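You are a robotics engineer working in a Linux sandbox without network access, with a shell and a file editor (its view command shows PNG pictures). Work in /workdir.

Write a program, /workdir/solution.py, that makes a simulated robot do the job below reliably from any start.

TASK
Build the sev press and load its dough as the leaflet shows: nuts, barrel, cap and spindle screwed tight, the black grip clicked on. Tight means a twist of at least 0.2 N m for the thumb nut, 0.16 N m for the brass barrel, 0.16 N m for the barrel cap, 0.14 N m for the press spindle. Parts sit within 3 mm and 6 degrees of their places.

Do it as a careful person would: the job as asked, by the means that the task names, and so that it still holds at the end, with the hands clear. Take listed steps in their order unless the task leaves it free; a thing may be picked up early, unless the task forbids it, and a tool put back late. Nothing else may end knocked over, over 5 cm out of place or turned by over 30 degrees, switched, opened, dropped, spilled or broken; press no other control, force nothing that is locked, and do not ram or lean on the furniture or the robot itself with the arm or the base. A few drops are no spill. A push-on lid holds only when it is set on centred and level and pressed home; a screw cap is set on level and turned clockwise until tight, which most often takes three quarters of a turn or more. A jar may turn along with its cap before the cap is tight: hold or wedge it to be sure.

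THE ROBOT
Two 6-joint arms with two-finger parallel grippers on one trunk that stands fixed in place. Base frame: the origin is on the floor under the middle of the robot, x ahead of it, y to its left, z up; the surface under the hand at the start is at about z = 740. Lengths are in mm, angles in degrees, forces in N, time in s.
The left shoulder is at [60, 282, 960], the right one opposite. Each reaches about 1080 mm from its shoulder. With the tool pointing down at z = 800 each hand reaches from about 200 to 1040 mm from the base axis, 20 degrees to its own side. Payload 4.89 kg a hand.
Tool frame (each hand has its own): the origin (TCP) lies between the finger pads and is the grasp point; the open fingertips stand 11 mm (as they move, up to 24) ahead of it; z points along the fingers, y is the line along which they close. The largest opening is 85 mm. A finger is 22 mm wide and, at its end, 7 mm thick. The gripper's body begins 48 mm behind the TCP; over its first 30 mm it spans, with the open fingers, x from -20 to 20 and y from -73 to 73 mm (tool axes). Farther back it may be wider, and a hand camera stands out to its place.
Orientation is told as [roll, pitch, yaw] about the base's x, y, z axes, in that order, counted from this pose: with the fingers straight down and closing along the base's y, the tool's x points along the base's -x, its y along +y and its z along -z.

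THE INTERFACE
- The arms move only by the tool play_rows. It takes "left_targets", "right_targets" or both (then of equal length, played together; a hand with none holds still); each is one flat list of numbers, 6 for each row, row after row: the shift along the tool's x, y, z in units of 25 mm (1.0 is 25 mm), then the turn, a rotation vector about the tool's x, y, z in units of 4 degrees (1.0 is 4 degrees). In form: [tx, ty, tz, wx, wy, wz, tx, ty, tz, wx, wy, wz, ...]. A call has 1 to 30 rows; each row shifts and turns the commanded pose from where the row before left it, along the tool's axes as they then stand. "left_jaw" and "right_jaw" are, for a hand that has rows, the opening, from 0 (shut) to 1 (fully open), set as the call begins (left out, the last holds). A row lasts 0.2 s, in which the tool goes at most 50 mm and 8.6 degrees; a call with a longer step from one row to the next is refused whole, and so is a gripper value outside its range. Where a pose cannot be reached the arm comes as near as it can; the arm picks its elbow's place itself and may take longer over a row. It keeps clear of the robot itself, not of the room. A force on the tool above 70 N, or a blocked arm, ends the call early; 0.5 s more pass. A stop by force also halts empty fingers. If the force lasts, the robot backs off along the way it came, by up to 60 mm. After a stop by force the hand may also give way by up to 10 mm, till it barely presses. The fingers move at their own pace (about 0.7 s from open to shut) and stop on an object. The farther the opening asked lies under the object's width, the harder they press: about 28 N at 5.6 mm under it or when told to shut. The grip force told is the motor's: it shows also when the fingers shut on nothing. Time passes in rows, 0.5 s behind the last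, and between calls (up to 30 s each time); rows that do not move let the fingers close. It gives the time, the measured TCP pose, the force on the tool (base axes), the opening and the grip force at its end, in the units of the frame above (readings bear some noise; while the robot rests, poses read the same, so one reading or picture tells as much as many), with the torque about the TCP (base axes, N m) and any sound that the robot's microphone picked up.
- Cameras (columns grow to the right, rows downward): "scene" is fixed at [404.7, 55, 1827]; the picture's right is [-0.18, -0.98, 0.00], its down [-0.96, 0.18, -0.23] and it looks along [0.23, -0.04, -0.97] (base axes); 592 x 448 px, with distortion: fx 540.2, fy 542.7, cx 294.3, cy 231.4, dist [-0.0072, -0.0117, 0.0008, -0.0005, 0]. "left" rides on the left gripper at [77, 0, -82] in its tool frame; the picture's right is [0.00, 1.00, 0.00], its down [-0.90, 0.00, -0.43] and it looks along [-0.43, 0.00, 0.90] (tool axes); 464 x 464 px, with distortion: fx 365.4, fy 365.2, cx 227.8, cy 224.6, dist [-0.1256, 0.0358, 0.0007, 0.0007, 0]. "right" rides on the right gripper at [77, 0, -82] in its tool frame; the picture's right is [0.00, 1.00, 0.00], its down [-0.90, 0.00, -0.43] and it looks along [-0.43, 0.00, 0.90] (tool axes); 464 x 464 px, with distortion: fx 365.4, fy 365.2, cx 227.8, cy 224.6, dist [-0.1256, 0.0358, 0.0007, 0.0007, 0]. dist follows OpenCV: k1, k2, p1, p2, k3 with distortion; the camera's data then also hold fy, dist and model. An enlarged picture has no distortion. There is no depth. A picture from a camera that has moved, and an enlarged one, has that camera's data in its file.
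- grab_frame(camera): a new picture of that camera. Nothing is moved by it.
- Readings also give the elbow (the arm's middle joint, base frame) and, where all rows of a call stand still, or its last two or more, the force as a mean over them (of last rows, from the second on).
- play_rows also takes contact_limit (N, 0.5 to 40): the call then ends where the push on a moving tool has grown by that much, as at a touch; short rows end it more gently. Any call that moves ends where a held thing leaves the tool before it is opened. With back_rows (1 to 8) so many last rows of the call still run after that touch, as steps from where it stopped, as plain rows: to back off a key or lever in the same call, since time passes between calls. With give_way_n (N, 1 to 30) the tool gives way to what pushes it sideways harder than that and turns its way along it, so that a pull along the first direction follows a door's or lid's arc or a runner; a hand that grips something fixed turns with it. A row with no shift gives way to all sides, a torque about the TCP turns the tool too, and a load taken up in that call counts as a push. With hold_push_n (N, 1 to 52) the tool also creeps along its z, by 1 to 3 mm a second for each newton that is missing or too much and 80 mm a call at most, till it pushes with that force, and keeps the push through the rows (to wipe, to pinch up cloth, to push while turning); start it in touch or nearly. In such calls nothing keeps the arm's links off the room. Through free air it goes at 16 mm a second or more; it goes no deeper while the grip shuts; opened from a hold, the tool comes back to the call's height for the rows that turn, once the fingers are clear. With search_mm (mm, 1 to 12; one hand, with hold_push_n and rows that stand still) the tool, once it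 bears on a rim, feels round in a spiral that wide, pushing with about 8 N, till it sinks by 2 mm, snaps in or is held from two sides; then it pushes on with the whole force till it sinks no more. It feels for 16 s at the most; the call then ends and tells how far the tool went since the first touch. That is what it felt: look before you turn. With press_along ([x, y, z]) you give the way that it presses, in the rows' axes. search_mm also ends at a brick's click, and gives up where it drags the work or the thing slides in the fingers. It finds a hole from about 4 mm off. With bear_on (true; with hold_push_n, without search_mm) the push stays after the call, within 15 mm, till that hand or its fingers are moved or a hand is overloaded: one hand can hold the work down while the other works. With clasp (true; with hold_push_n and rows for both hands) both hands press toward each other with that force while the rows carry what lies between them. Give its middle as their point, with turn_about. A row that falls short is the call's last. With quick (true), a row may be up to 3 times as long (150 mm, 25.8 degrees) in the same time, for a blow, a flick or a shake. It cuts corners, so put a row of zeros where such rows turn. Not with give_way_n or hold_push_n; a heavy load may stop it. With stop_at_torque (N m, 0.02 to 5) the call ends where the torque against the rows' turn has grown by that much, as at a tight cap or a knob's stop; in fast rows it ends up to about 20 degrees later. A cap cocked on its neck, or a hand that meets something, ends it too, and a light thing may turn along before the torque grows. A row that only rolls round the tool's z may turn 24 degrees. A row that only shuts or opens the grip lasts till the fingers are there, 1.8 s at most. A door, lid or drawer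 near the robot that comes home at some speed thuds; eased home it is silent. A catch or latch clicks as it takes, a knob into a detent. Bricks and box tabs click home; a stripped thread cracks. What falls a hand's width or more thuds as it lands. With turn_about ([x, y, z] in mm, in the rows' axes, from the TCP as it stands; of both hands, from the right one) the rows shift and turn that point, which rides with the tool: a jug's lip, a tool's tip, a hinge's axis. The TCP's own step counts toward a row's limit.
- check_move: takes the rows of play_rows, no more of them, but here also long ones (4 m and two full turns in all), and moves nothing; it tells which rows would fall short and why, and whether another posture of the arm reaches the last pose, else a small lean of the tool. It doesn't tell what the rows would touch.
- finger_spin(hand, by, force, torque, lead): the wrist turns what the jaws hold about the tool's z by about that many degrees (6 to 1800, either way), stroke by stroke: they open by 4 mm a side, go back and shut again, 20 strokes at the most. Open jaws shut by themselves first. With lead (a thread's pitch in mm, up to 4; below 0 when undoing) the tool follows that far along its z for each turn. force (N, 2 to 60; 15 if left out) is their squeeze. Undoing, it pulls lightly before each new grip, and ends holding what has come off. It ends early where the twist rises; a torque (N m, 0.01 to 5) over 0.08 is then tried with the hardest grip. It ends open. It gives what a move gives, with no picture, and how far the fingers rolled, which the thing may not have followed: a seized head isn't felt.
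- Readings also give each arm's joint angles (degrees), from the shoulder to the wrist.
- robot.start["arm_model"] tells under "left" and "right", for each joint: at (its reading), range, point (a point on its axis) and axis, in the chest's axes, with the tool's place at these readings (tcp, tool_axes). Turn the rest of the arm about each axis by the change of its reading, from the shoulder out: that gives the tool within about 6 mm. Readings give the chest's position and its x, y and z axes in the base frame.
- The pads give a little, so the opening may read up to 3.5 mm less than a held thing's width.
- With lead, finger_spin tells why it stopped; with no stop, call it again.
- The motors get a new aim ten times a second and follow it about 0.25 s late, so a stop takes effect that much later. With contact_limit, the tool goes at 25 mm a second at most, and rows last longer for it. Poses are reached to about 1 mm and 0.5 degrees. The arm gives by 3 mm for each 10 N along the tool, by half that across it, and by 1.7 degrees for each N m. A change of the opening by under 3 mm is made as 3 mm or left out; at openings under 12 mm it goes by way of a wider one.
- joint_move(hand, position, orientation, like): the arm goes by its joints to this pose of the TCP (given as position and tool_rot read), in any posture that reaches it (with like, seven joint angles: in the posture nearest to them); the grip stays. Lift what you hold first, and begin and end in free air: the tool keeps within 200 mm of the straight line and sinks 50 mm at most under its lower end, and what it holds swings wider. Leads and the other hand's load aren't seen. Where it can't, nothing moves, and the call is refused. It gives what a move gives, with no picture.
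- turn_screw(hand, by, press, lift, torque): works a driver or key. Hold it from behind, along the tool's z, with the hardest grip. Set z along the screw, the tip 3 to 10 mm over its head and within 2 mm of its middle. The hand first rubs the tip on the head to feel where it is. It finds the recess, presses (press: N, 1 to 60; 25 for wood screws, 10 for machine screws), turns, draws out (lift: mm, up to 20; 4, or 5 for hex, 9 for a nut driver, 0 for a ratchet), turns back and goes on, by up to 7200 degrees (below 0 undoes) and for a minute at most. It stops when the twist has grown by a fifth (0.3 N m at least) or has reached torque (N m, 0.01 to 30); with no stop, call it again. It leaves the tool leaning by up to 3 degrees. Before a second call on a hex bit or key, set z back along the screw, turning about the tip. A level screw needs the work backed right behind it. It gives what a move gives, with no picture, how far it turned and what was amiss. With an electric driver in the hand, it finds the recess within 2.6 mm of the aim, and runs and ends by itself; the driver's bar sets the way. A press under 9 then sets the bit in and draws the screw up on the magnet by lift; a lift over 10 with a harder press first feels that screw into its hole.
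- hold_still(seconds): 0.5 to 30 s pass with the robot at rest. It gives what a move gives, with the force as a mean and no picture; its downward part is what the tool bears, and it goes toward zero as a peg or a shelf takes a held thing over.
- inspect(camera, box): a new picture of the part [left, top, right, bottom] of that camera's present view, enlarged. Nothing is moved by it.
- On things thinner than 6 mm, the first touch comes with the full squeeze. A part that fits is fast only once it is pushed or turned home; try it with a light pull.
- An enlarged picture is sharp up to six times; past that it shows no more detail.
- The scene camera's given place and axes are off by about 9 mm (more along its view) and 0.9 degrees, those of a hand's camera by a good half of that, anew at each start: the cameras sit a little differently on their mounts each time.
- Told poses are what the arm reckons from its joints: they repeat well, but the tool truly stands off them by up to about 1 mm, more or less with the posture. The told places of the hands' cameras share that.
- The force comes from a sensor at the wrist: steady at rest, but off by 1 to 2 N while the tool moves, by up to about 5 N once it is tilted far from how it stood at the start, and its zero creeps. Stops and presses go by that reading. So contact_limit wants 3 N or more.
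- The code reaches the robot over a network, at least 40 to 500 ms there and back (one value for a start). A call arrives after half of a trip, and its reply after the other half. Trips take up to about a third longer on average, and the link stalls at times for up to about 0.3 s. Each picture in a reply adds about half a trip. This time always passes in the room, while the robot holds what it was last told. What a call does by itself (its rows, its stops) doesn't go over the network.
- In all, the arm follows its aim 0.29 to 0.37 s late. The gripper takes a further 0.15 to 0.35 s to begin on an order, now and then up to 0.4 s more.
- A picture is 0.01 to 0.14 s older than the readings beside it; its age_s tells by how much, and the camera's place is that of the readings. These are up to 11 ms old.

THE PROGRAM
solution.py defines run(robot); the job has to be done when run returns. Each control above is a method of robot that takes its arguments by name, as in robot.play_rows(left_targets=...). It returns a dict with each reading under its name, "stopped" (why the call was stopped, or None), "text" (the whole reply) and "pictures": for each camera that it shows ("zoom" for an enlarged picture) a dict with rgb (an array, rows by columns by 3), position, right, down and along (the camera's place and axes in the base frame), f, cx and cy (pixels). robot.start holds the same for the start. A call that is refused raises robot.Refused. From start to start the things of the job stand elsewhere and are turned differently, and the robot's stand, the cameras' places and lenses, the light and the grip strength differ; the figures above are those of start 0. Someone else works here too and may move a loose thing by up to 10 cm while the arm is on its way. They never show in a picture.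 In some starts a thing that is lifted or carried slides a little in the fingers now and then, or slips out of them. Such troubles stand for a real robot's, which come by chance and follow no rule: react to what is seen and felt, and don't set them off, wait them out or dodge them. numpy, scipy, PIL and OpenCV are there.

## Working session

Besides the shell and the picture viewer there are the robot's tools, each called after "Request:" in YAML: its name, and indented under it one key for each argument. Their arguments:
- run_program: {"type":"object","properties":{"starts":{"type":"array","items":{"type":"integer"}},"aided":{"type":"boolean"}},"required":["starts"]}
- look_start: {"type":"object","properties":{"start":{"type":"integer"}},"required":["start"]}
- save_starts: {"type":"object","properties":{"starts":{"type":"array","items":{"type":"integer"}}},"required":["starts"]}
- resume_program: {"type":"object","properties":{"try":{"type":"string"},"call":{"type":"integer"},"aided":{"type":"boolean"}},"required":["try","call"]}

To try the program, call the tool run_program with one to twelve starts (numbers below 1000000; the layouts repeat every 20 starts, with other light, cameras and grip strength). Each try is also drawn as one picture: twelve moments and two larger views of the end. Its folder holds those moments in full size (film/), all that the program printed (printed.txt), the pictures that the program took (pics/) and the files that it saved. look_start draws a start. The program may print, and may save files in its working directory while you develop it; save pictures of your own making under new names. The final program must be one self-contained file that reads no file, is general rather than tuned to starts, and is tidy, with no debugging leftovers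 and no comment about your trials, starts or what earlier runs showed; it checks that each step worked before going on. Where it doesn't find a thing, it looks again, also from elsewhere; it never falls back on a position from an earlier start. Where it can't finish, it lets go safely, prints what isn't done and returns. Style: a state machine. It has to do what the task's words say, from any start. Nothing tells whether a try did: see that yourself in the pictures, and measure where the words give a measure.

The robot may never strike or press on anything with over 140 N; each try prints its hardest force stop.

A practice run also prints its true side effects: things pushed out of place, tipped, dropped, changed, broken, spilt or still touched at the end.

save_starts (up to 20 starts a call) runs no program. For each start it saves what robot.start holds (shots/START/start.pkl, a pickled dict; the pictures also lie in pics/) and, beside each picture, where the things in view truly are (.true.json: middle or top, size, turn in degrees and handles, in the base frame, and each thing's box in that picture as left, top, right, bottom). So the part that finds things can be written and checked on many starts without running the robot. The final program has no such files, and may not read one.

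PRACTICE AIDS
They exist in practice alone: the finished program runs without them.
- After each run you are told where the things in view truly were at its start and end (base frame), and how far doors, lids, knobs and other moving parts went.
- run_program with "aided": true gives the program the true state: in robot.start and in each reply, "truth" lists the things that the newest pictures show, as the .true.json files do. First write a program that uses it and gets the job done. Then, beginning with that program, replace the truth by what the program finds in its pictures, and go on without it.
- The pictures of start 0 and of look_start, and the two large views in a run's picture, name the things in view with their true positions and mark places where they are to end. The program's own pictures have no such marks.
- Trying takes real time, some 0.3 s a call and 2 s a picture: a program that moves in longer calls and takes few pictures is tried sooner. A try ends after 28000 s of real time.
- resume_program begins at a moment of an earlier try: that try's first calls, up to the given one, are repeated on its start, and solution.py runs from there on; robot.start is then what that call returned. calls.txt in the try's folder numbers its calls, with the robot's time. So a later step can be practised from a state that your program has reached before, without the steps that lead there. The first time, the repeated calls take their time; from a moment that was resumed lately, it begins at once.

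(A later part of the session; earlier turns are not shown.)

```bash
cd /workdir && cat src/i_job.py
```

```text
# ---------------------------------------------------------------- the job

MOST_VISITS = 8  # to any one state, for any one step
DOUGH_OPENING = 34.5  # holds the dough well under the force that dents it


class Job:
    """The state machine. Each state is a method that returns the next state."""

    def __init__(self, robot):
        self.robot, readings = robot, dict(robot.start)
        self.arms = [Arm(robot, name, readings) for name in ("left", "right")]
        self.arm, self.parked, self.calibrated = self.arms[0], set(), False
        self.world, self.steps = World(), list(STEPS)
        self.begin_step()

    def begin_step(self):
        self.visits = collections.Counter()
        self.part, self.views, self.mistaken = None, [], []
        self.at = None  # where over the base the part has been offered to its seat
        self.turned = 0.0  # since its thread took
        self.fast = False  # screwed tight or clicked on
        self.unsure = False  # whether things may lie elsewhere than they were last seen

    @property
    def step(self):
        return self.steps[0]

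    def run(self):
        state = self.survey
        while state:
            self.visits[state] += 1
            if self.visits[state] > MOST_VISITS:
                return self.give_up()
            try:
                state = state()
            except (Setback, self.robot.Refused) as trouble:
                print(f"{self.step.shape.name if self.steps else 'end'}: {trouble}")
                state = self.recover

    # Helpers

    def park(self, arm):
        if arm not in self.parked:
            self.world.travel(arm, Pose([450, 480 * arm.side, TABLE_HEIGHT + 330], TOOL_DOWN), FULL_OPENING)
            self.parked.add(arm)

    def work_with(self, arm):
        for other in self.arms:
            if other is not arm:
                self.park(other)
        self.parked.discard(arm)
        self.arm = arm

    def seat_foot(self, height):
        return self.world.press.pose.apply(self.at + height * EZ)

    def withdraw(self, distance=APPROACH):
        """Draws the open hand back along its fingers."""
        if self.arm.move(backed_off(self.arm.pose, distance), shift=12):
            raise Setback("the hand is caught")

    def see_press(self, views, occluders):
        """Takes the press's pose anew from views of the hand at work."""
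        press = self.world.press
        seen = best_fit(press.shape, views, [press.pose], shift_grid(6, 0, 0.7), 0.8, occluders=occluders,
                        leeway=(5, 5, 0.3, 0.05, 0.05, 3))
        if seen.score < 0.3:
            raise Setback("the press is not where it was")
        press.pose = Pose(seen.pose.p, turn(EZ, bearing(seen.pose.R[:, 0])))

    def see_seat(self, view, occluders):
        """Where over the base the seat's axis is; the cradle and all on it have a little play."""
        if self.step.seat is BASE:
            return self.step.at
        fitted = self.world.fitted
        seat = next(item for item in fitted if item.shape is self.step.seat)
        seen = fit(seat.shape, [view], seat.pose, (0.8, 0.5, 0.4, 0.3), leeway=(0.5, 0.5, 0.03, 0.02, 0.02, 0.5),
                   occluders=[*occluders, *[item for item in fitted if item is not seat]])
        trusted = seen.score > 0.4 and np.linalg.norm(seen.pose.p - seat.pose.p) < 1.5
        return self.world.press.pose.local((seen if trusted else seat).pose.p) * [1, 1, 0]

    def see_load(self, view):
        """Takes the pose of the part in the fingers anew; it may have slid or tipped between the pads."""
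        arm, shape, expected = self.arm, self.step.shape, self.arm.held.pose
        if not arm.holds():
            raise Setback("it slipped out of the fingers")
        if shape is DOUGH:  # the grip bends its outline
            return
        firm = fit(shape, [view], expected, leeway=(0.2, 0.2, 0.2, 0.4, 0.4, 30))
        pads = arm.pose @ Pose((fingertip_lead(arm.opening) - 5) * EZ)
        guesses = [pads @ Pose(slid * EZ, turn(EY, tipped)) @ pads.inverse() @ expected @ Pose(R=turn(EZ, yaw))
                   for slid in range(-4, 13, 2) for tipped in (0, -5, 5, -11, 11, -20, 20)
                   for yaw in ((0, -10, 10) if shape is GRIP else (0,))]
        loose = best_fit(shape, [view], guesses, shift_grid(7, 0, 0.5), 0.6, 6, prior=expected,
                         leeway=(8, 2, 8, 2, 15, 30), frame=pads)
        seen = loose if loose.score > firm.score + 0.05 and loose.support > firm.support + 5 else firm
        if seen.score < 0.3:
            raise Setback("the part does not show in the fingers")
        arm.load = Item(shape, arm.pose.inverse() @ seen.pose)

    # Finding

    def survey(self):
        """Looks over the whole table and finds all that is still loose."""
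        world = self.world
        if self.calibrated:
            for arm in self.arms:
                self.park(arm)
        views = survey_views(self.arms, self.visits[self.survey] - 1)
        self.parked = set()
        if not self.calibrated:
            self.calibrate_cameras(views)
        top = TopView(views)
        world.press = top.find_press(world.press.shape, world.press.pose)
        world.furniture = top.find_furniture()
        for item in world.fitted + world.furniture:
            top.explain(item)
        world.cloths = top.find_cloths()
        world.loose = top.find_parts([step.shape for step in self.steps], self.mistaken)
        self.part, self.at, self.unsure = None, None, False
        return self.locate

    def calibrate_cameras(self, views):
        world, top = self.world, TopView(views)
        world.press, world.furniture = top.find_press(BASE), top.find_furniture()
        self.parked = {self.arms[0]}  # the survey ends with it well aside
        for arm in reversed(self.arms):
            self.work_with(arm)
            guess = Pose([*world.press.pose.p[:2], TABLE_HEIGHT], turn(EZ, bearing(world.press.pose.R[:, 0])))
            mount, base = calibrate(calibration_views(world, arm), guess)
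            if base.score < 0.55:
                raise Setback("the base does not show well enough to set the camera by")
            arm.mount, world.press = mount, base
            for view in views:
                if view.hand == arm.name:
                    view.camera = view.told.nudged(mount)
        self.calibrated = True

    def locate(self):
        """Looks closely at the part from two sides, and chooses the hand and the grasp."""
        world, shape = self.world, self.step.shape
        candidates = [item for item in world.loose if item.shape is shape]
        if not candidates:
            self.mistaken = []
            raise Setback("it is not in sight")
        if self.part not in candidates:
            self.part = max(candidates, key=lambda item: item.score - stances(item)[0].tilt / 100)
        part = self.part
        arms = sorted(self.arms, key=lambda arm: arm.side * (world.press.pose.p[1] - part.middle[1]))
        able = [arm for arm in arms if can_finish(world, arm, self.step) and reaches(arm, part.middle)]
        self.work_with((able + [arm for arm in arms if reaches(arm, part.middle)] + arms)[0])
        spins = ((60, -60), (150, 30), (-30, -150))[(self.visits[self.locate] - 1) % 3]
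        self.views = []
        for pose in world.viewpoints(self.arm, part.middle, 105, spins[::1 if self.arm.spin > np.mean(spins) else -1]):
            world.travel(self.arm, pose, FULL_OPENING)
            self.views.append(self.arm.look(part.middle, shape.reach + 18))
        seen = recognise(part, self.views, world.around(part))
        if seen.score < 0.42:
            self.mistaken.append(part)
            raise Setback("it is not where it was seen")
        part.pose, part.score = seen.pose, seen.score
        return self.pick

    # Moving a part

    def choose_grasp(self):
        """A grasp to fit the part with, or else one to set it down upright, or lying, where there is room."""
        world, arm, part, step = self.world, self.arm, self.part, self.step
        grasp = plan_grasp(world, arm, part, 0, step.lean,
                           lambda load, band: plan_fitting(world, arm, step, load, band.width))
        if grasp:
            return grasp, self.fit_part
        spots = world.free_spots(self.arms, part.shape.reach)
        for tilt in resting_tilts(part.shape):
            grasp = plan_grasp(world, arm, part, tilt, 58,
                               lambda load, band: plan_setting_down(world, arm, spots, load, band.width, tilt))
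            if grasp:
                return grasp, self.set_down
        raise Setback("there is no way to take it")

    def pick(self):
        world, arm, part = self.world, self.arm, self.part
        grasp, next_state = self.choose_grasp()
        shape, near = part.shape, world.around(part)
        world.travel(arm, backed_off(grasp.pose @ grasp.hold.inverse(), APPROACH), grasp.opening)
        if abs(arm.opening - grasp.opening) > 2:
            arm.set_jaws(grasp.opening)
        view = arm.look(part.middle, shape.reach + 8)
        pose = fit(shape, self.views + [view], grasp.pose, (0.8, 0.5, 0.3, 0.3), occluders=near).pose
        still_there = fit(shape, [view], pose, (1, 0.7, 0.4, 0.3), leeway=(1,) * 6, occluders=near)
        if still_there.score < (0.28 if self.visits[self.pick] % 2 else 0.15):
            return self.locate
        tool = pose @ grasp.hold.inverse()
        arm.settle(backed_off(tool, APPROACH), 1.2)
        left = arm.creep(tool)
        if left > 2.5:
            raise Setback("the fingers met something on the way down")
        arm.settle(backed_off(tool, left + 0.5 if left > 1 else 0), 0.8)
        miss = arm.pose.local(tool.p) * [1, 0, 1]
        arm.load, self.at = Item(shape, grasp.hold.moved(miss)), None
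        if not self.close_on(grasp.band.width):
            arm.load = None
            raise Setback("the fingers did not close on it")
        world.loose.remove(part)
        if arm.move(arm.pose.moved(28 * EZ), shift=7) or not arm.holds():
            raise Setback("it did not come up with the hand")
        return next_state

    def close_on(self, width):
        """Closes the fingers on the part. Tells whether they hold something about that wide."""
        arm = self.arm
        if self.step.shape is not DOUGH:
            arm.set_jaws(0)
            return arm.holds() and abs(arm.opening - width) < 4.5
        arm.set_jaws(width + 3)
        for _ in range(3):
            arm.set_jaws(DOUGH_OPENING)
            if arm.opening < DOUGH_OPENING + 1.7 and arm.holds():
                break
        return arm.holds() and arm.reading("gripper_force") < 8

    def set_down(self):
        """Puts the held part on the bare table, to take it anew."""
        world, arm, shape = self.world, self.arm, self.step.shape
        spots = world.free_spots(self.arms, shape.reach)
        plans = (plan_setting_down(world, arm, spots, arm.load, arm.opening, tilt)
                 for tilt in resting_tilts(shape) + [180])
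        tool = next(filter(None, plans), None)
        if tool is None:
            raise Setback("there is no way to set it down")
        world.travel(arm, tool.moved(25 * EZ))
        self.see_load(arm.look(arm.held.middle, shape.reach + 12))
        tool = tool.moved((TABLE_HEIGHT - Item(shape, tool @ arm.load.pose).lowest) * EZ)
        lift = least_lift(world, arm, tool, arm.opening, 12) or 0
        if arm.creep(tool.moved((lift or -1.5) * EZ), slack=5) > 12:
            raise Setback("something lies on the spot for it")
        self.part = arm.held
        arm.let_go(RELEASE_ROOM + 4)
        world.loose.append(self.part)
        self.withdraw()
        return self.survey if self.unsure else self.locate

    def fit_part(self):
        """Brings the held part over its seat, looks at both, and lowers it till it sits."""
        world, arm, step = self.world, self.arm, self.step
        above = plan_fitting(world, arm, step, arm.load, arm.opening)
        if above is None:
            return self.set_down
        world.travel(arm, above)
        between = (arm.held.middle + world.press.pose.apply(step.at + step.entry * EZ)) / 2
        close = arm.look(between, min(step.shape.reach, 45) + 22)
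        self.see_load(close)
        self.see_press([arm.look(world.press.middle, 110), close], [arm.held])
        self.at, held = self.see_seat(close, [arm.held]), arm.held
        R = swing(held.pose.axis, EZ) @ held.pose.R
        if step.shape is CRADLE:
            R = turn(EZ, wrap(bearing(world.press.pose.R[:, 0]) - bearing(R[:, 0]), CRADLE.period)) @ R
        tool = Pose(self.seat_foot(step.rest), R) @ arm.load.pose.inverse()
        lift = least_lift(world, arm, tool, arm.opening, step.drop + 1)
        if lift is None:
            return self.set_down
        if step.shape is DISH:
            arm.settle(tool.moved((hover_height(world, step) - step.rest - 10) * EZ), 1.5)
        arm.settle(tool.moved((step.entry + 6 - step.rest) * EZ), 0.4)
        if not self.lower(tool.moved(lift * EZ), expect_touch=lift < 0.6):
            arm.move(tool.moved((step.entry + 15 - step.rest) * EZ), shift=8)
            return self.fit_part if self.visits[self.fit_part] % 3 else self.set_down
        if step.thread:
            return self.start_thread
        arm.let_go(RELEASE_ROOM)
        self.withdraw()
        return self.click if step.shape is GRIP else self.check

    def lower(self, goal, expect_touch):
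        """Lowers the held part into its seat, feeling round if it catches. Tells whether it got there."""
        arm, step = self.arm, self.step
        beyond = 2.5 if expect_touch else 0.0
        for feeling in (False, True):
            if feeling:
                arm.play([STILL] * 2, hold_push_n=5, search_mm=3, press_along=self.downward())
            past_entry = self.seat_foot(step.entry - 3)[2] - arm.held.pose.p[2]
            if goal.p[2] - arm.pose.p[2] + 6 < past_entry < -1:
                arm.creep(arm.pose.moved(past_entry * EZ))
            place = arm.pose if feeling else goal
            arm.creep(Pose([*place.p[:2], goal.p[2] - beyond], goal.R), slack=beyond + 2.2)
            if not arm.holds():
                raise Setback("it slipped out of the fingers")
            if arm.pose.p[2] - goal.p[2] < 2.2:
                return True
        return False

    def downward(self):
        return (-self.arm.load.pose.axis).round(4).tolist()

    # Fastening

    def start_thread(self):
        """Presses and turns the part till a light pull shows that its thread has taken."""
        arm, down = self.arm, self.downward()
        rows = [np.r_[0, 0, 0, 7.5 * np.array(down)]] * round(first_turn(arm.load) / 7.5)
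        push = dict(hold_push_n=3.5, press_along=down, turn_about=arm.load.pose.p.round(2).tolist())
        for feeling in (False, True):
            if feeling:
                arm.play([-row for row in rows], turn_about=push["turn_about"])
                arm.creep(arm.pose.moved(-10 * EZ), slack=7)
                arm.play([STILL] * 2, hold_push_n=5, search_mm=3, press_along=down)
            arm.play([STILL] + rows, **push)
            self.part = arm.held
            arm.move(arm.pose.moved(7 * EZ), shift=0.6, contact_limit=6)
            if not arm.holds():
                raise Setback("it slipped out of the fingers")
            if arm.held.pose.p[2] - self.part.pose.p[2] < 1.5:
                self.turned = first_turn(arm.load)
                straight = arm.load.pose.tilt > 176 and not feeling
                arm.let_go(RELEASE_ROOM + 1)
                if straight:
                    return self.screw
                self.withdraw()
                return self.check
        arm.move(arm.pose.moved(20 * EZ), shift=7)
        return self.fit_part if self.visits[self.fit_part] % 3 else self.set_down

    def screw(self):
        """Turns the part, stroke by stroke, till it is tight."""
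        arm, step, thread = self.arm, self.step, self.step.thread
        width = BANDS[step.shape][0].width
        height = np.clip(self.world.press.pose.local(self.part.pose.p)[2], step.home, step.rest)
        before, snug, idle, stroke = self.turned, False, [], 2 * SPIN_LIMIT - 6
        while not self.fast and self.turned - before < 360 * (thread.turns + 2.5):
            foot = self.seat_foot(max(height - thread.pitch * (self.turned - before) / 360, step.home))
            tool = arm.spun(coaxial_pose(step.shape, foot), SPIN_LIMIT - 3)
            if np.linalg.norm(arm.pose.p - tool.p) > 12:
                self.world.travel(arm, backed_off(tool, APPROACH), width + 12)
                if arm.creep(tool) > 2.5:
                    raise Setback("the fingers met something on the way down")
            elif arm.move(tool):
                raise Setback("the open hand was stopped")
            arm.settle(tool, 0.8)
            idle.append(arm.twist)
            arm.set_jaws(0)
            if abs(arm.opening - width) > 4.5:
                raise Setback("it is not between the fingers")
            spin = arm.spin
            if not snug:
                brisk = np.clip(360 * thread.turns - 70 - self.turned, 0, stroke)
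                snug = bool(arm.play(rolls(brisk) + rolls(stroke - brisk, 8), hold_push_n=3, stop_at_torque=0.18))
            if snug:
                snug = self.tighten(np.mean(idle))
            self.turned += max(spin - arm.spin, 60)
            arm.let_go(width + 10 - arm.opening)
        self.withdraw()
        return self.check

    def tighten(self, zero):
        """Turns on by small steps to well over the twist asked. Tells whether the thread still feels snug."""
        arm, tight, twists = self.arm, self.step.thread.tight, []
        while arm.spin > 10 - SPIN_LIMIT:
            arm.play(rolls(4 if twists and twists[-1] > 0.09 else 7))
            twists.append(arm.twist - zero)
            slipping = sum(twist > 0.6 * tight for twist in twists) > 14 and sorted(twists)[-2] > 1.15 * tight
            if twists[-1] > tight + 0.11 or slipping:
                self.fast = True
                return True
            if len(twists) > 7 and max(twists[-8:]) < 0.09:
                return False
        return True

    def click(self):
        """Presses the grip home with the shut fingertips."""
        arm, step = self.arm, self.step
        top = self.seat_foot(step.rest + GRIP.height)
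        tool = arm.spun(Pose(top + fingertip_lead(0) * EZ, TOOL_DOWN), np.clip(arm.spin, -140, 140))
        arm.move(tool.moved(14 * EZ), shift=12)
        arm.set_jaws(0)
        if arm.opening > 3 or arm.creep(tool.moved(-4 * EZ), slack=8) > 12:
            raise Setback("the fingertips did not reach its top")
        arm.heard = ""
        for force in (20, 35, 50):
            arm.play([STILL] * 10, hold_push_n=force)
            if "click" in arm.heard or "snap" in arm.heard:
                self.fast = True
                break
        self.withdraw(20)
        return self.check if self.fast else self.try_grip

    def try_grip(self):
        """No click was heard: a light pull tells whether the grip is on all the same."""
        arm, width = self.arm, BANDS[GRIP][0].width
        tool = arm.spun(coaxial_pose(GRIP, self.seat_foot(self.step.home)), arm.spin)
        arm.set_jaws(width + 14)
        if arm.creep(tool) < 2.5:
            arm.set_jaws(0)
            before = arm.pose
            arm.move(before.moved(3 * EZ), shift=0.3, contact_limit=3)
            self.fast = arm.pose.p[2] - before.p[2] < 1.2
            arm.move(before, shift=1, contact_limit=4)
            arm.let_go(RELEASE_ROOM)
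        self.withdraw()
        return self.check

    # Checking, and getting out of trouble

    def check(self):
        """Looks whether the part sits in its place."""
        world, arm, step = self.world, self.arm, self.step
        shape, spin = step.shape, np.clip(arm.spin, -150, 150)
        for turned in (0, 100, 200):
            middle = self.seat_foot(step.home + shape.height / 2)
            pose = world.viewpoints(arm, middle, shape.height / 2 + 70, [wrap(spin - np.sign(spin) * turned, 320)])[0]
            if shape is DOUGH:  # it shows only from straight above the barrel
                pose = world.viewpoints(arm, middle - 60 * pose.R[:, 0], 105, [arm.posture(pose).spin])[0]
            world.travel(arm, pose, FULL_OPENING)
            view = arm.look(middle, shape.reach + 20)
            self.see_press([arm.look(world.press.middle, 110)], [Item(shape, Pose(self.seat_foot(step.home)))])
            home = Pose(self.seat_foot(step.home), world.press.pose.R)
            guesses = [home @ Pose(up * EZ, turn(EZ, yaw)) for up in np.arange(0, step.entry - step.home + 4, 2)
                       for yaw in (range(0, 30, 5) if shape is GRIP else [0])]
            seen = best_fit(shape, [view], guesses, shift_grid(2, 0, 0.5), 0.6, occluders=world.fitted, prior=home,
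                            leeway=(0.3, 0.3, 30, 1, 1, 30))
            offset = seen.pose.p - home.p
            if seen.score < 0.35 or np.linalg.norm(offset[:2]) > 2.5 or seen.pose.tilt > 5:
                continue
            self.part = seen
            if step.thread and not self.fast:
                return self.screw
            if shape is GRIP and not self.fast:
                return self.click
            if abs(offset[2]) < (5 if shape is DOUGH else 2.5):  # the piston tells the dough's height better
                return self.next_step
        self.fast = False
        self.part = Item(shape, home)
        world.loose.append(self.part)
        self.at = None
        return self.locate

    def next_step(self):
        self.world.add_to_press(self.step.shape, self.at + self.step.home * EZ)
        print(f"{self.step.shape.name}: fitted")
        self.steps.pop(0)
        self.begin_step()
        return self.locate if self.steps else self.finish

    def recover(self):
        """Frees the hand after a setback and picks the state to go on with."""
        arm, self.unsure = self.arm, True
        if arm.holds() and arm.creep(arm.pose.moved(20 * EZ), limit=8) < 15:
            return self.set_down
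        arm.let_go(12)
        if arm.pose.p[2] < TABLE_HEIGHT + self.world.press.shape.height + 60:
            arm.creep(backed_off(arm.pose, APPROACH), limit=10)
        if not self.steps:
            return self.finish
        return self.check if self.at is not None and self.visits[self.recover] % 2 else self.survey

    def finish(self):
        for arm in self.arms:
            self.park(arm)
        print("The press is built and loaded.")

    def give_up(self):
        """Puts down what is held, clears the hands and tells what is left."""
        with contextlib.suppress(Setback, self.robot.Refused):
            if self.arm.holds():
                self.set_down()
        for arm in self.arms:
            with contextlib.suppress(Setback, self.robot.Refused):
                if not arm.holds():
                    self.park(arm)
        print("Not done:", ", ".join(step.shape.name for step in self.steps) or "clearing the hands")


def run(robot):
    Job(robot).run()
```

```bash
cd /workdir && cat src/a_head.py src/b_shapes.py
```

```text
"""Builds a sev press with two arms: finds each part by its outline, fits it, and checks it."""
import collections
import contextlib
import copy
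import functools
import itertools
import math

import cv2
import numpy as np
from numpy.lib.stride_tricks import sliding_window_view
from scipy.spatial.transform import Rotation

EX, EY, EZ = np.eye(3)
TOOL_DOWN = np.diag([-1.0, 1.0, -1.0])


# ---------------------------------------------------------------- geometry

def unit(v):
    return np.asarray(v, float) / max(np.linalg.norm(v), 1e-12)


def turn(axis, degrees):
    return cv2.Rodrigues(unit(axis) * math.radians(degrees))[0]


def rotvec(R):
    return Rotation.from_matrix(R).as_rotvec(degrees=True)


def angle_between(a, b):
    return math.degrees(math.acos(np.clip(unit(a) @ unit(b), -1, 1)))


def swing(a, b):
    """The shortest rotation that takes direction a to direction b."""
    axis = np.cross(a, b)
    if np.linalg.norm(axis) < 1e-9:
        axis = np.cross(a, EX if abs(a[0]) < 0.9 else EY)
    return turn(axis, angle_between(a, b))


def heading(degrees):
    return np.array([math.cos(math.radians(degrees)), math.sin(math.radians(degrees)), 0.0])


def bearing(v):
    return math.degrees(math.atan2(v[1], v[0]))


def wrap(degrees, period=360.0):
    return (degrees + period / 2) % period - period / 2


def tool_rotation(yaw, pitch=0.0):
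    return turn(EZ, yaw) @ turn(EY, pitch) @ TOOL_DOWN


class Pose:
    def __init__(self, p=(0, 0, 0), R=None):
        self.p = np.array(p, float)
        self.R = np.eye(3) if R is None else np.array(R, float)

    def __matmul__(self, other):
        return Pose(self.p + self.R @ other.p, self.R @ other.R)

    def inverse(self):
        return Pose(-self.R.T @ self.p, self.R.T)

    def apply(self, points):
        return np.asarray(points, float) @ self.R.T + self.p

    def local(self, points):
        return (np.asarray(points, float) - self.p) @ self.R

    def moved(self, shift):
        return Pose(self.p + shift, self.R)

    def nudged(self, step):
        """This pose after a shift (mm) and a turn (radians) along its own axes."""
        return self @ Pose(step[:3], cv2.Rodrigues(np.array(step[3:], float))[0])

    def same(self, other):
        return np.allclose(self.p, other.p) and np.allclose(self.R, other.R)

    @property
    def axis(self):
        return self.R[:, 2]

    @property
    def tilt(self):
        return angle_between(self.axis, EZ)


# ---------------------------------------------------------------- solids and parts

SOFT, ROUND = "soft", "round"  # mark corners of a profile that show no edge, or one only against the background


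class Lathe:
    """A solid of revolution about a line parallel to z. The profile lists (radius, height)."""
    CELL = 0.25

    def __init__(self, profile, at=(0, 0, 0), lobes=0, lobe_depth=0.0):
        self.profile = np.array([corner[:2] for corner in profile], float)
        self.creases = [corner for corner in profile if corner[0] > 0 and len(corner) == 2]
        self.shoulders = [k for k, corner in enumerate(profile) if ROUND in corner]
        self.at = np.array(at, float)
        self.lobes, self.lobe_depth = lobes, lobe_depth
        self.radius = self.profile[:, 0].max()
        self.low, self.high = self.profile[:, 1].min(), self.profile[:, 1].max()
        z, r = np.mgrid[self.low - 2:self.high + 2:self.CELL, 0:self.radius + 2:self.CELL] + self.CELL / 2
        cells, nearest, inside = np.stack([r, z], -1), np.inf, False
        for a, b in zip(self.profile, np.roll(self.profile, -1, axis=0)):
            if a[0] > 0 or b[0] > 0:
                t = np.clip((cells - a) @ (b - a) / ((b - a) @ (b - a)), 0, 1)
                nearest = np.minimum(nearest, np.linalg.norm(cells - a - t[..., None] * (b - a), axis=-1))
                inside ^= ((a[1] > z) != (b[1] > z)) & (r < a[0] + (z - a[1]) * (b - a)[0] / ((b - a)[1] + 1e-9))
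        self.field = np.where(inside, -nearest, nearest)  # the signed distance over height and radius

    def shifted(self, offset):
        solid = copy.copy(self)
        solid.at = self.at + offset
        return solid

    def distance(self, points):
        d = points - self.at
        r, z = np.hypot(d[..., 0], d[..., 1]), d[..., 2] - self.low + 2
        near_r = np.minimum(r, self.radius + 1.5)
        near_z = np.clip(z, 0.5, self.high - self.low + 3.5)
        near = self.field[(near_z / self.CELL).astype(int), (near_r / self.CELL).astype(int)]
        beyond = np.hypot(r - near_r, z - near_z)
        return np.where(beyond > 0, np.maximum(np.hypot(near, beyond), beyond + 1.5), near)

    def hides(self, points, eye):
        ray = eye - points
        ray /= np.linalg.norm(ray, axis=1)[:, None]
        half = (self.high - self.low) / 2
        reach = math.hypot(self.radius, half)
        towards = self.at + [0, 0, self.low + half] - points
        nearest = (towards * ray).sum(1)
        crossing = (towards ** 2).sum(1) - nearest ** 2 < reach ** 2
        steps = np.maximum(nearest[crossing] - reach, 0)[:, None] + np.arange(0, 2 * reach, 1.2)
        d = points[crossing, None] + ray[crossing, None] * steps[..., None] - self.at
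        r = np.minimum(np.hypot(d[..., 0], d[..., 1]), self.radius + 1.5) / self.CELL
        z = np.clip(d[..., 2] - self.low + 2, 0.5, 2 * half + 3.5) / self.CELL
        hidden = np.zeros(len(points), bool)
        hidden[crossing] = (self.field[z.astype(int), r.astype(int)] < -0.3 - self.lobe_depth).any(1)
        return hidden

    def circle(self, r, z, step):
        count = max(10, int(2 * math.pi * r / step))
        a = np.arange(count) * 2 * math.pi / count
        out, along = np.c_[np.cos(a), np.sin(a), 0 * a], np.c_[-np.sin(a), np.cos(a), 0 * a]
        depth = self.lobe_depth if r == self.radius else 0.0
        radius = r - depth * np.cos(self.lobes * a)
        tangent = along + out * (depth * self.lobes * np.sin(self.lobes * a) / r)[:, None]
        return self.at + out * radius[:, None] + z * EZ, tangent

    def outline(self, eye, step):
        """Points and tangents of the creases and of the silhouette seen from the eye."""
        curves = [self.circle(r, z, step) for r, z in self.creases]
        e = eye - self.at
        for k in self.shoulders:
            (r, z), (points, tangents) = self.profile[k], self.circle(*self.profile[k], step)
            ahead = (points - self.at)[:, :2] @ e[:2] / r - r
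            below, above = (ahead * dz - (e[2] - z) * dr > 0 for dr, dz in np.diff(self.profile[k - 1:k + 2], axis=0))
            curves.append((points[below != above], tangents[below != above]))
        across, side = max(math.hypot(e[0], e[1]), 1e-6), bearing(e)
        for (r0, z0), (r1, z1) in zip(self.profile, self.profile[1:]):
            if z1 - z0 < 2.5 or r0 <= 0:
                continue
            cosine = (r0 + (r1 - r0) / (z1 - z0) * (e[2] - z0)) / across
            if abs(cosine) < 1:
                for sign in (-1, 1):
                    out = heading(side + sign * math.degrees(math.acos(cosine)))
                    curves.append(segment(self.at + out * r0 + z0 * EZ, self.at + out * r1 + z1 * EZ, step))
        return curves

    def surface(self, step):
        rings = []
        for a, b in zip(self.profile, self.profile[1:]):
            for t in np.arange(0, 1, step / max(np.linalg.norm(b - a), 1e-6)):
                rings.append(self.circle(*np.maximum(a + t * (b - a), [0.1, -1e3]), step)[0])
        return np.vstack(rings)


class Block:
    """A box between two corners, turned about z. Only edges along the listed axes show."""

    def __init__(self, low, high, yaw=0.0, edges=(0, 1, 2)):
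        self.low, self.high = np.minimum(low, high).astype(float), np.maximum(low, high).astype(float)
        self.R, self.edges = turn(EZ, yaw), edges

    def shifted(self, offset):
        solid = copy.copy(self)
        solid.low, solid.high = self.low + offset @ self.R, self.high + offset @ self.R
        return solid

    def distance(self, points):
        local = points @ self.R
        gap = np.maximum(self.low - local, local - self.high)
        return np.linalg.norm(np.maximum(gap, 0), axis=-1) + np.minimum(gap.max(-1), 0)

    def hides(self, points, eye):
        start, ray = points @ self.R, (eye - points) @ self.R + 1e-9
        a, b = (self.low + 0.2 - start) / ray, (self.high - 0.2 - start) / ray
        return np.maximum(np.minimum(a, b).max(1), 0) < np.minimum(np.maximum(a, b).min(1), 1)

    def lines(self, axes, step):
        curves = []
        for axis in axes:
            for corner in np.ndindex(2, 2, 2):
                if corner[axis] == 0:
                    start = np.where(corner, self.high, self.low)
                    end = np.where(np.arange(3) == axis, self.high, start)
                    curves.append(segment(self.R @ start, self.R @ end, step))
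        return curves

    def outline(self, eye, step):
        return self.lines(self.edges, step)

    def surface(self, step):
        ticks = [np.linspace(a, b, int((b - a) / step) + 2) for a, b in zip(self.low, self.high)]
        grid = np.stack(np.meshgrid(*ticks), -1).reshape(-1, 3)
        return grid[((grid == self.low) | (grid == self.high)).any(1)] @ self.R.T


def segment(start, end, step):
    count = max(2, int(np.linalg.norm(end - start) / step))
    t = (np.arange(count) + 0.5) / count
    return start + np.outer(t, end - start), np.tile(unit(end - start), (count, 1))


class Shape:
    """A thing's solids. Its origin is the middle of its foot, and z is its axis."""

    def __init__(self, name, colour, solids, step=2.0, period=0):
        self.name, self.colour, self.solids, self.step = name, colour, solids, step
        self.period = period  # degrees after which it looks the same again; 0 for round things
        self.clouds = [solid.surface(2.5 * step) for solid in solids]
        self.cloud = np.vstack(self.clouds)
        self.height = self.cloud[:, 2].max()
        self.middle = np.array([0, 0, self.height / 2])
        self.core = self.middle if period or len(solids) == 1 and isinstance(solids[0], Lathe) else self.cloud.mean(0)
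        self.reach = np.linalg.norm(self.cloud - self.core, axis=1).max()
        self.radius = np.linalg.norm(self.cloud[:, :2], axis=1).max()
        self.can_lie = self.height > self.radius

    def distance(self, points):
        return np.min([solid.distance(points) for solid in self.solids], axis=0)

    def hides(self, points, eye):
        return np.any([solid.hides(points, eye) for solid in self.solids], axis=0)

    def outline(self, eye, coarseness=1.0):
        curves = [curve for solid in self.solids for curve in solid.outline(eye, self.step * coarseness)]
        points, tangents = (np.vstack(part) for part in zip(*curves))
        shown = ~self.hides(points, eye)
        return points[shown], tangents[shown]


STUD_ANGLES = (90, 210, 330)
STUDS = [60 * heading(angle) for angle in STUD_ANGLES]

BASE = Shape("press base", "red", [
    Lathe([(0, 0), (79, 0, SOFT), (80, 1.5), (80, 9.8), (77.6, 12, SOFT), (34.5, 12, SOFT), (33.8, 15.7, SOFT),
           (30.6, 15.7), (29, 12, SOFT), (0, 12)]),
    *[Lathe([(0, 12), (4, 12, SOFT), (4, 67, SOFT), (3, 68), (0, 68)], at) for at in STUDS]], 4.0, 120)
DISH = Shape("catch dish", "pale", [
    Lathe([(0, 0), (27, 0), (37, 24), (35, 24), (25.5, 4), (0, 4)])], 3.0)
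SLEEVE = Shape("leg sleeve", "black", [Lathe([(5.5, 0), (9, 0), (9, 42), (5.5, 42)])], 1.5)
CRADLE = Shape("cradle", "red", [
    Lathe([(20, 0), (34, 0), (34, 8), (28, 8, SOFT), (28, 14), (25.8, 14), (24.9, 8), (20, 8)]),
    *[Lathe([(5.9, 0, SOFT), (12.5, 0), (12.5, 8), (4.6, 8)], at) for at in STUDS],
    *[Block((33, -8, 0), (50, 8, 8), angle, edges=(0,)) for angle in STUD_ANGLES]], 3.0, 120)
NUT = Shape("thumb nut", "gold", [
    Lathe([(5, 0), (8, 0), (8, 4), (12.9, 4), (12.9, 15), (4.3, 15)])], 1.5)
DIE = Shape("steel die", "pale", [Lathe([(0, 0), (24.4, 0), (24.4, 12), (21.2, 12), (21.2, 3), (0, 3)])])
BARREL = Shape("brass barrel", "gold", [
    Lathe([(28.5, 0), (32, 0), (32, 14.4), (24.7, 14.4), (24.7, 65.5), (22.4, 65.5), (21.2, 62, SOFT),
           (21.2, 11.5), (28.5, 11.5, SOFT)])], 3.0)
DOUGH = Shape("dough roll", "gold", [
    Lathe([(0, 0), (15.85, 0), (17.45, 2.25, ROUND), (19.2, 4.4, ROUND), (19.2, 33.6, ROUND), (17.45, 35.75, ROUND),
           (15.85, 38), (0, 38)])])
PISTON = Shape("white piston", "pale", [
    Lathe([(0, 0), (18.5, 0, SOFT), (20.5, 2), (20.5, 20), (18.5, 22), (0, 22)])])
CAP = Shape("barrel cap", "gold", [
    Lathe([(25.3, 0), (29, 0), (29, 12), (12.5, 12), (12.5, 20), (7, 20), (5.3, 14, SOFT), (5.3, 7, SOFT),
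           (25.3, 7, SOFT)])], 2.5)
SPINDLE = Shape("press spindle", "pale", [
    Lathe([(0, -1.45), (3.1, -1.45), (4.7, 2.75, ROUND), (4.7, 45.6, SOFT), (12.75, 45.6), (12.75, 57.75),
           (5, 57.75, SOFT), (5, 66.05, ROUND), (3.7, 67.75), (0, 67.75)])], 1.5)
GRIP = Shape("black hand grip", "black", [
    Lathe([(5.5, 0), (15, 0), (15, 13, SOFT), (27, 14), (27, 23.5), (0, 26), (0, 12), (5.5, 12, SOFT)],
          lobes=12, lobe_depth=1.0)], 1.5, 30)
BOARD = Shape("board", "wood", [Block((-135, -135, 0), (135, 135, 9), edges=(0, 1))], 6.0, 90)
HOLDER = Shape("spindle holder", "wood", [Block((76, 76, 9), (104, 104, 29))])
RAILS = Shape("cradle rails", "wood", [Block((x - 4, 5, 9), (x + 4, 95, 17)) for x in (32, 68)])
LEAFLET = Shape("leaflet", "pale", [
    Block((0, -220, 0), (2, 220, 320)), Block((2, -218, 30), (40, 218, 300), edges=())], 8.0)
WALL = Shape("wall", "pale", [Block((0, -1000, 0), (60, 1000, 250))], 40.0)
REVERSIBLE = (SLEEVE, DOUGH, PISTON)  # alike at both ends


class Item:
    """A thing at a pose. score is the share of its outline that was seen; support grows with its length too."""

    def __init__(self, shape, pose, score=1.0, support=0.0):
        self.shape, self.pose, self.score, self.support = shape, pose, score, support

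    @property
    def middle(self):
        return self.pose.apply(self.shape.middle)

    @property
    def cloud(self):
        return self.pose.apply(self.shape.cloud)

    @property
    def lowest(self):
        return self.cloud[:, 2].min()

    def overlaps(self, other):
        return max(np.mean(a.distance(b.cloud) < 0.5) for a, b in ((self, other), (other, self))) > 0.15

    def gap(self, points):
        """The least that the distance to these points can be."""
        return np.linalg.norm(self.pose.apply(self.shape.core) - points, axis=-1) - self.shape.reach

    def distance(self, points):
        return self.shape.distance(self.pose.local(points))

    def hides(self, points, eye):
        return self.shape.hides(self.pose.local(points), self.pose.local(eye))


def fingertip_lead(opening):
    """How far the fingertips stand ahead of the TCP."""
    return math.sqrt(57.15 ** 2 - (min(opening, 86) / 2 - 5) ** 2) - 32.7


def finger_blocks(opening):
    tip, half = fingertip_lead(opening), opening / 2
    return [Block((-wide, side * inner, tip - far), (wide, side * outer, tip - near))
            for side in (-1, 1) for wide, inner, outer, near, far in (
                (11, half, half + 7.5, 0, 14), (11, half, half + 14, 14, 38),
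                (18, half + 2, half + 30, 38, 66))]
```

```bash
cd /workdir && cat src/d_arm.py src/f_world.py
```

```text
# ---------------------------------------------------------------- arms

UPPER_ARM, FOREARM, WRIST_ASIDE, WRIST_AHEAD, TOOL_LENGTH = 425.0, 392.2, 133.5, 100.0, 242.0
CAMERA_AT, CAMERA_LOOKS = np.array([77.0, 0.0, -81.0]), unit([-0.43, 0.0, 0.903])
FULL_OPENING, SPIN_LIMIT = 85.0, 166.0
ROW_SHIFT, ROW_TURN, ROW_ROLL, MOST_ROWS = 48.0, 8.4, 23.8, 30
STILL = np.zeros(6)


class Setback(Exception):
    """A step did not go as it should; the state machine decides what to do about it."""


class Posture:
    """The arm's swing about its column, and the wrist's nod, lean and spin (degrees)."""

    def __init__(self, angles, joints, margin):
        self.angles, self.joints, self.margin = np.array(angles), joints, margin

    @property
    def spin(self):
        return self.angles[3]


def wrist_rotation(angles):
    swung, nod, lean, spin = angles
    return turn(EZ, swung) @ turn(EY, nod) @ turn(EX, lean) @ turn(EZ, spin) @ TOOL_DOWN


def rolls(degrees, rate=ROW_ROLL):
    """Rows that turn the tool about its own axis; clockwise, seen from behind it, if positive."""
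    count = math.ceil(abs(degrees) / rate)
    return [np.array([0, 0, 0, 0, 0, degrees / count]) for _ in range(count)]


class Arm:
    def __init__(self, robot, name, readings):
        self.robot, self.name, self.readings = robot, name, readings
        self.side = 1 if name == "left" else -1
        model = robot.start["arm_model"][name]
        self.column = np.array(model["point"][0]) + robot.start["chest position"]
        self.lens = robot.start["pictures"][name]
        self.mount = np.zeros(6)
        self.load = None  # the item in the fingers, its pose given in the tool's frame
        self.heard = ""

    # What the arm knows of itself

    def reading(self, key):
        return self.readings[f"{self.name}_{key}"]

    @property
    def pose(self):
        angles = Rotation.from_euler("xyz", self.reading("tool_rot"), degrees=True)
        return Pose(self.reading("position"), angles.as_matrix() @ TOOL_DOWN)

    @property
    def opening(self):
        return self.reading("gripper_width")

    @property
    def spin(self):
        return self.posture(self.pose).spin

    @property
    def twist(self):
        """The torque against a clockwise turn, seen from above."""
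        return self.reading("ft_torque")[2]

    @property
    def held(self):
        return Item(self.load.shape, self.pose @ self.load.pose)

    def posture(self, pose):
        """The arm's posture at that pose; its margin is negative where the pose is out of reach."""
        wrist = pose.p - TOOL_LENGTH * pose.axis - self.column
        out = max(math.hypot(wrist[0], wrist[1]), WRIST_ASIDE + 1)
        swung = bearing(wrist) + self.side * math.degrees(math.asin(WRIST_ASIDE / out))
        local = turn(EZ, -swung) @ pose.R @ TOOL_DOWN
        nod = math.atan2(local[0, 2], local[2, 2])
        lean = -math.degrees(math.asin(np.clip(local[1, 2], -1, 1)))
        spin = math.degrees(math.atan2(local[1, 0], local[1, 1]))
        joint = wrist - WRIST_AHEAD * (heading(swung) * math.cos(nod) - EZ * math.sin(nod))
        stretch = math.hypot(joint @ heading(swung), joint[2])
        margin = min(UPPER_ARM + FOREARM - 6 - stretch, stretch - 190, out - WRIST_ASIDE - 60, 72 - abs(lean),
                     50 - math.degrees(nod), math.degrees(nod) + 90, 50 if abs(spin) < SPIN_LIMIT + 3 else -1)
        joint = self.column + joint
        return Posture((swung, math.degrees(nod), lean, spin),
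                       np.array([joint, joint + self.side * WRIST_ASIDE * heading(swung - 90)]), margin)

    def spun(self, pose, spin):
        """That pose, turned about the tool's axis till the wrist stands at that spin."""
        return Pose(pose.p, wrist_rotation([*self.posture(pose).angles[:3], spin]))

    def line(self, start, goal, shift=ROW_SHIFT):
        """Poses from start to goal, one a row. The TCP goes straight; spin that is left over comes last."""
        a, b = self.posture(start).angles, self.posture(goal).angles
        count = max(1, math.ceil(np.linalg.norm(goal.p - start.p) / shift))
        steady = np.clip(a[3] - (b[0] - a[0]), -SPIN_LIMIT, SPIN_LIMIT)
        left_over = b[3] - steady - np.clip(b[3] - steady, -7 * count, 7 * count)
        b[3] -= left_over
        while True:
            poses = [Pose(start.p + t * (goal.p - start.p), wrist_rotation(a + t * (b - a)))
                     for t in np.arange(1, count + 1) / count]
            most = max(np.linalg.norm(rotvec(p.R.T @ q.R)) for p, q in zip([start] + poses, poses))
            if most <= ROW_TURN:
                break
            count = max(count + 1, int(count * most / ROW_TURN))
        for row in rolls(-left_over):
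            poses.append(poses[-1] @ Pose(R=turn(EZ, row[5])))
        return poses

    # Moving

    def call(self, control, **arguments):
        reply = getattr(self.robot, control)(**arguments)
        self.readings.update(reply)
        self.heard += str(reply.get("heard", ""))
        return reply

    def targets(self, rows):
        """Rows of (shift in mm, turn in degrees) as the robot takes them."""
        return {f"{self.name}_targets": (np.array(rows) / ([25] * 3 + [4] * 3)).round(5).ravel().tolist()}

    def play(self, rows, opening=None, **options):
        """Plays the rows. Returns why they were stopped, or None."""
        if opening is not None:
            options[f"{self.name}_jaw"] = float(np.clip(opening / FULL_OPENING, 0, 1))
        for first in range(0, len(rows), MOST_ROWS):
            stopped = self.call("play_rows", **self.targets(rows[first:first + MOST_ROWS]), **options)["stopped"]
            if stopped:
                return stopped
        return None

    def rows_through(self, poses):
        steps = [a.inverse() @ b for a, b in zip([self.pose] + poses, poses)]
        return [np.r_[step.p, rotvec(step.R)] for step in steps]

    def follow(self, poses, opening=None, **options):
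        """Goes through the poses, and goes on after a stop for a load that has only wobbled in the fingers."""
        for _ in range(4):
            stopped = self.play(self.rows_through(poses), opening, **options)
            if not (stopped and "left the tool" in stopped and self.holds()):
                break
            ways = [self.pose.inverse() @ pose for pose in poses]
            nearest = np.argmin([np.linalg.norm(np.r_[way.p, rotvec(way.R)]) for way in ways])
            poses = self.line(self.pose, poses[nearest], 10) + poses[nearest + 1:]
        return stopped

    def move(self, goal, opening=None, shift=ROW_SHIFT, **options):
        return self.follow(self.line(self.pose, goal, shift), opening, **options)

    def creep(self, goal, slack=2.5, limit=4.0):
        """Goes straight and slowly, the last bit slowest, and stops at a touch. Returns the way that is left."""
        left = np.inf
        while left > slack:
            way = goal.p - self.pose.p
            length = np.linalg.norm(way)
            marks = np.r_[np.arange(0, min(length, 6), 1.5), np.arange(6, length - 0.5, 4.5)][::-1]
            stopped = self.follow([goal.moved(-mark * unit(way)) for mark in marks], contact_limit=limit)
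            left = (goal.p - self.pose.p) @ unit(way)
            if not stopped or length - left < 1.5 or self.load and not self.holds():
                break
        return left

    def settle(self, goal, within=0.5):
        """Moves to a pose close by and takes out what the arm falls short of it."""
        for _ in range(3):
            miss = self.pose.inverse() @ goal
            if np.linalg.norm(miss.p) < within and np.linalg.norm(rotvec(miss.R)) < within:
                break
            if self.move(goal, shift=15):
                break

    def set_jaws(self, opening):
        """Drives the fingers till they are at that opening or press on something."""
        for _ in range(4):
            self.play([STILL], opening)
            pressing = self.opening > opening and self.reading("gripper_force") > 8
            if pressing or abs(self.opening - opening) < 2.5:
                break

    def holds(self):
        """Whether the fingers press on their load. Dough answers faintly, so they feel more than once."""
        for _ in range(3 if self.load else 0):
            if self.opening > 5 and self.reading("gripper_force") > (0.8 if self.load.shape is DOUGH else 8):
                return True
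            self.play([STILL])
        return False

    def let_go(self, room):
        """Opens the fingers by that much."""
        opening = min(self.opening + room, FULL_OPENING)
        self.set_jaws(opening)
        if self.opening < opening - 4:
            raise Setback("the fingers do not open")
        self.load = None

    # Looking

    def look(self, point=None, radius=0.0):
        """A picture of the whole view, or enlarged round a ball at that point."""
        rows, columns = self.lens["rgb"].shape[:2]
        box = [0, 0, columns, rows]
        if point is not None:
            camera = self.pose @ Pose(CAMERA_AT, np.c_[EY, np.cross(CAMERA_LOOKS, EY), CAMERA_LOOKS])
            seen = camera.nudged(self.mount).local(point)
            slant = seen[:2] / max(seen[2], 1)
            pixel = self.lens["f"] * slant * (1 + self.lens["dist"][0] * min(slant @ slant, 0.6))
            half = np.clip(1.1 * self.lens["f"] * radius / max(seen[2], 1), 42, min(rows, columns) / 2)
            middle = np.clip(pixel + [self.lens["cx"], self.lens["cy"]], half, [columns - half, rows - half])
            box = [int(round(v)) for v in (*(middle - half), *(middle + half))]
        return View(self.robot.inspect(camera=self.name, box=box)["pictures"]["zoom"], self)


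def move_together(goals):
    """Moves both arms at once, each to its goal, in free air."""
    plans = {arm: arm.rows_through(arm.line(arm.pose, goal)) for arm, goal in goals.items()}
    count = max(map(len, plans.values()))
    for first in range(0, count, MOST_ROWS):
        targets = {}
        for arm, rows in plans.items():
            targets.update(arm.targets((rows + [STILL] * (count - len(rows)))[first:first + MOST_ROWS]))
        next(iter(plans)).call("play_rows", **targets)


# ---------------------------------------------------------------- the room, and ways through it

BODY_BALLS = np.array([(0, y, -66, 24) for y in (-52, -26, 0, 26, 52)]
                      + [(0, 0, z, 46) for z in range(-115, -290, -29)]
                      + [(83, 0, -96, 29), (55, 0, -108, 16), (-45, 0, -103, 29)], float)
JOINT_RADIUS, FREE_AIR = 62.0, 12.0
OVER_ALL_PARTS = TABLE_HEIGHT + 76  # no loose part reaches higher, wherever it may have been moved


@functools.lru_cache(maxsize=None)
def hand_balls(opening):
    """The hand as balls (x, y, z, radius) in the tool's frame."""
    blocks = finger_blocks(opening)
    points = np.vstack([block.surface(4 if k % 3 == 0 else 9) for k, block in enumerate(blocks)])
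    return np.vstack([np.c_[points, np.zeros(len(points))], BODY_BALLS])


class World:
    """What is known of the things on the table."""

    def __init__(self):
        self.press = Item(BASE, Pose())  # all that is built so far, as one thing
        self.built = [(BASE, np.zeros(3))]  # each of its parts, and where that sits in the base's frame
        self.loose, self.furniture, self.cloths = [], [], None

    @property
    def fitted(self):
        return [Item(shape, self.press.pose @ Pose(at)) for shape, at in self.built]

    @property
    def things(self):
        return self.fitted + self.loose + self.furniture

    def add_to_press(self, shape, at):
        self.built.append((shape, at))
        solids = [solid.shifted(offset) for part, offset in self.built for solid in part.solids]
        self.press = Item(Shape("press", "red", solids, 3.0, 360), self.press.pose)

    def around(self, part):
        return in_the_way([item for item in self.things if item is not part], part.middle)

    def gap(self, points, radii, but=None, floor=TABLE_HEIGHT):
        """The least distance from these balls to anything, up to a little over FREE_AIR."""
        least = min((points[:, 2] - radii).min() - floor, 2 * FREE_AIR)
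        if self.cloths:
            least = min(least, max((self.cloths.distance(points) - radii).min(), 1.0))
        for item in self.things:
            close = item.gap(points) - radii < least
            if item is not but and close.any():
                least = min(least, (item.distance(points[close]) - radii[close]).min())
        return least

    def clearance(self, arm, poses, opening, load=None, but=None, floor=TABLE_HEIGHT):
        """How near the hand comes to anything at these poses; negative also if one is out of reach."""
        postures = [arm.posture(pose) for pose in poses]
        if min(posture.margin for posture in postures) < 0:
            return -100.0
        balls = hand_balls(round(opening))
        if load is not None:
            points = load.cloud[::3]
            balls = np.vstack([balls, np.c_[points, np.zeros(len(points))]])
        points = [pose.apply(balls[:, :3]) for pose in poses] + [posture.joints for posture in postures]
        radii = np.r_[np.tile(balls[:, 3], len(poses)), [JOINT_RADIUS] * 2 * len(poses)]
        return self.gap(np.vstack(points), radii, but, floor)

    def route(self, arm, start, goal, opening, shift):
        """Poses that lead to the goal: straight if that is free, else up, across and down."""
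        def clearance(a, b):
            far = np.linalg.norm((b.p - a.p)[:2]) > 115
            return self.clearance(arm, [a] + arm.line(a, b, 14), opening, arm.load,
                                  floor=OVER_ALL_PARTS if far else TABLE_HEIGHT)

        def raised(pose, height, drawn_in):
            inward = unit((arm.column - pose.p) * [1, 1, 0]) * drawn_in
            return Pose([*(pose.p + inward)[:2], max(height, pose.p[2])], pose.R)

        if clearance(start, goal) >= FREE_AIR:
            return arm.line(start, goal, shift)
        leaving, arriving = (min(clearance(pose, pose), FREE_AIR) - 3 for pose in (start, goal))
        for drawn_in in (0, 25, 60, 110):
            for height in np.arange(min(start.p[2], goal.p[2]) + 15, TABLE_HEIGHT + 400, 20):
                up, down = raised(start, height, drawn_in), raised(goal, height, drawn_in)
                if (clearance(up, down) >= FREE_AIR and clearance(start, up) >= leaving
                        and clearance(down, goal) >= max(arriving, -5)):
                    legs = [arm.line(a, b, shift) for a, b in ((start, up), (up, down), (down, goal)) if not a.same(b)]
                    return [pose for leg in legs for pose in leg + leg[-1:]]  # a pause keeps each corner sharp
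        raise Setback("there is no free way for the hand")

    def travel(self, arm, goal, opening=None):
        """Goes to the goal by a free way."""
        poses = self.route(arm, arm.pose, goal, max(arm.opening, opening or 0), 36 if arm.load else ROW_SHIFT)
        stopped = arm.follow(poses, opening)
        if stopped:
            raise Setback(f"a move was stopped ({stopped})")

    def viewpoints(self, arm, point, height, spins):
        """Poses above the point from which the camera sees it, at as many of these spins as are free."""
        best = []
        outward = unit((point - arm.column) * [1, 1, 0])
        for lift, drawn_in, lean in ((0, 0, 0), (30, 0, 0), (0, 25, 12), (40, 35, 12), (70, 50, 20), (110, 70, 25)):
            pose = Pose(point + (height + lift) * EZ - drawn_in * outward,
                        turn(np.cross(outward, EZ), lean) @ TOOL_DOWN)
            poses = [arm.spun(pose, spin) for spin in spins]
            poses = [pose for pose in poses if arm.posture(pose).margin > 8
                     and self.clearance(arm, [pose], FULL_OPENING, floor=OVER_ALL_PARTS) >= FREE_AIR]
            if len(poses) == len(spins):
                return poses
            best = max(best, poses, key=len)
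        if not best:
            raise Setback("there is no place to look from")
        return best

    def free_spots(self, arms, radius):
        """Places on the bare table that both hands reach, with that much room; the handiest first."""
        spots = np.array([(x, y, TABLE_HEIGHT + 5) for x in range(380, 700, 20) for y in range(-300, 460, 20)])
        obstacles = self.things + ([self.cloths] if self.cloths else [])
        room = np.min([thing.distance(spots) for thing in obstacles], axis=0) - radius
        merit = np.minimum(room, 80) - 0.25 * np.linalg.norm(spots - self.press.pose.p, axis=1)
        return [spots[k] - 5 * EZ for k in np.argsort(-merit) if room[k] > 25
                and all(arm.posture(Pose(spots[k] + 120 * EZ, TOOL_DOWN)).margin > 30 for arm in arms)]
```

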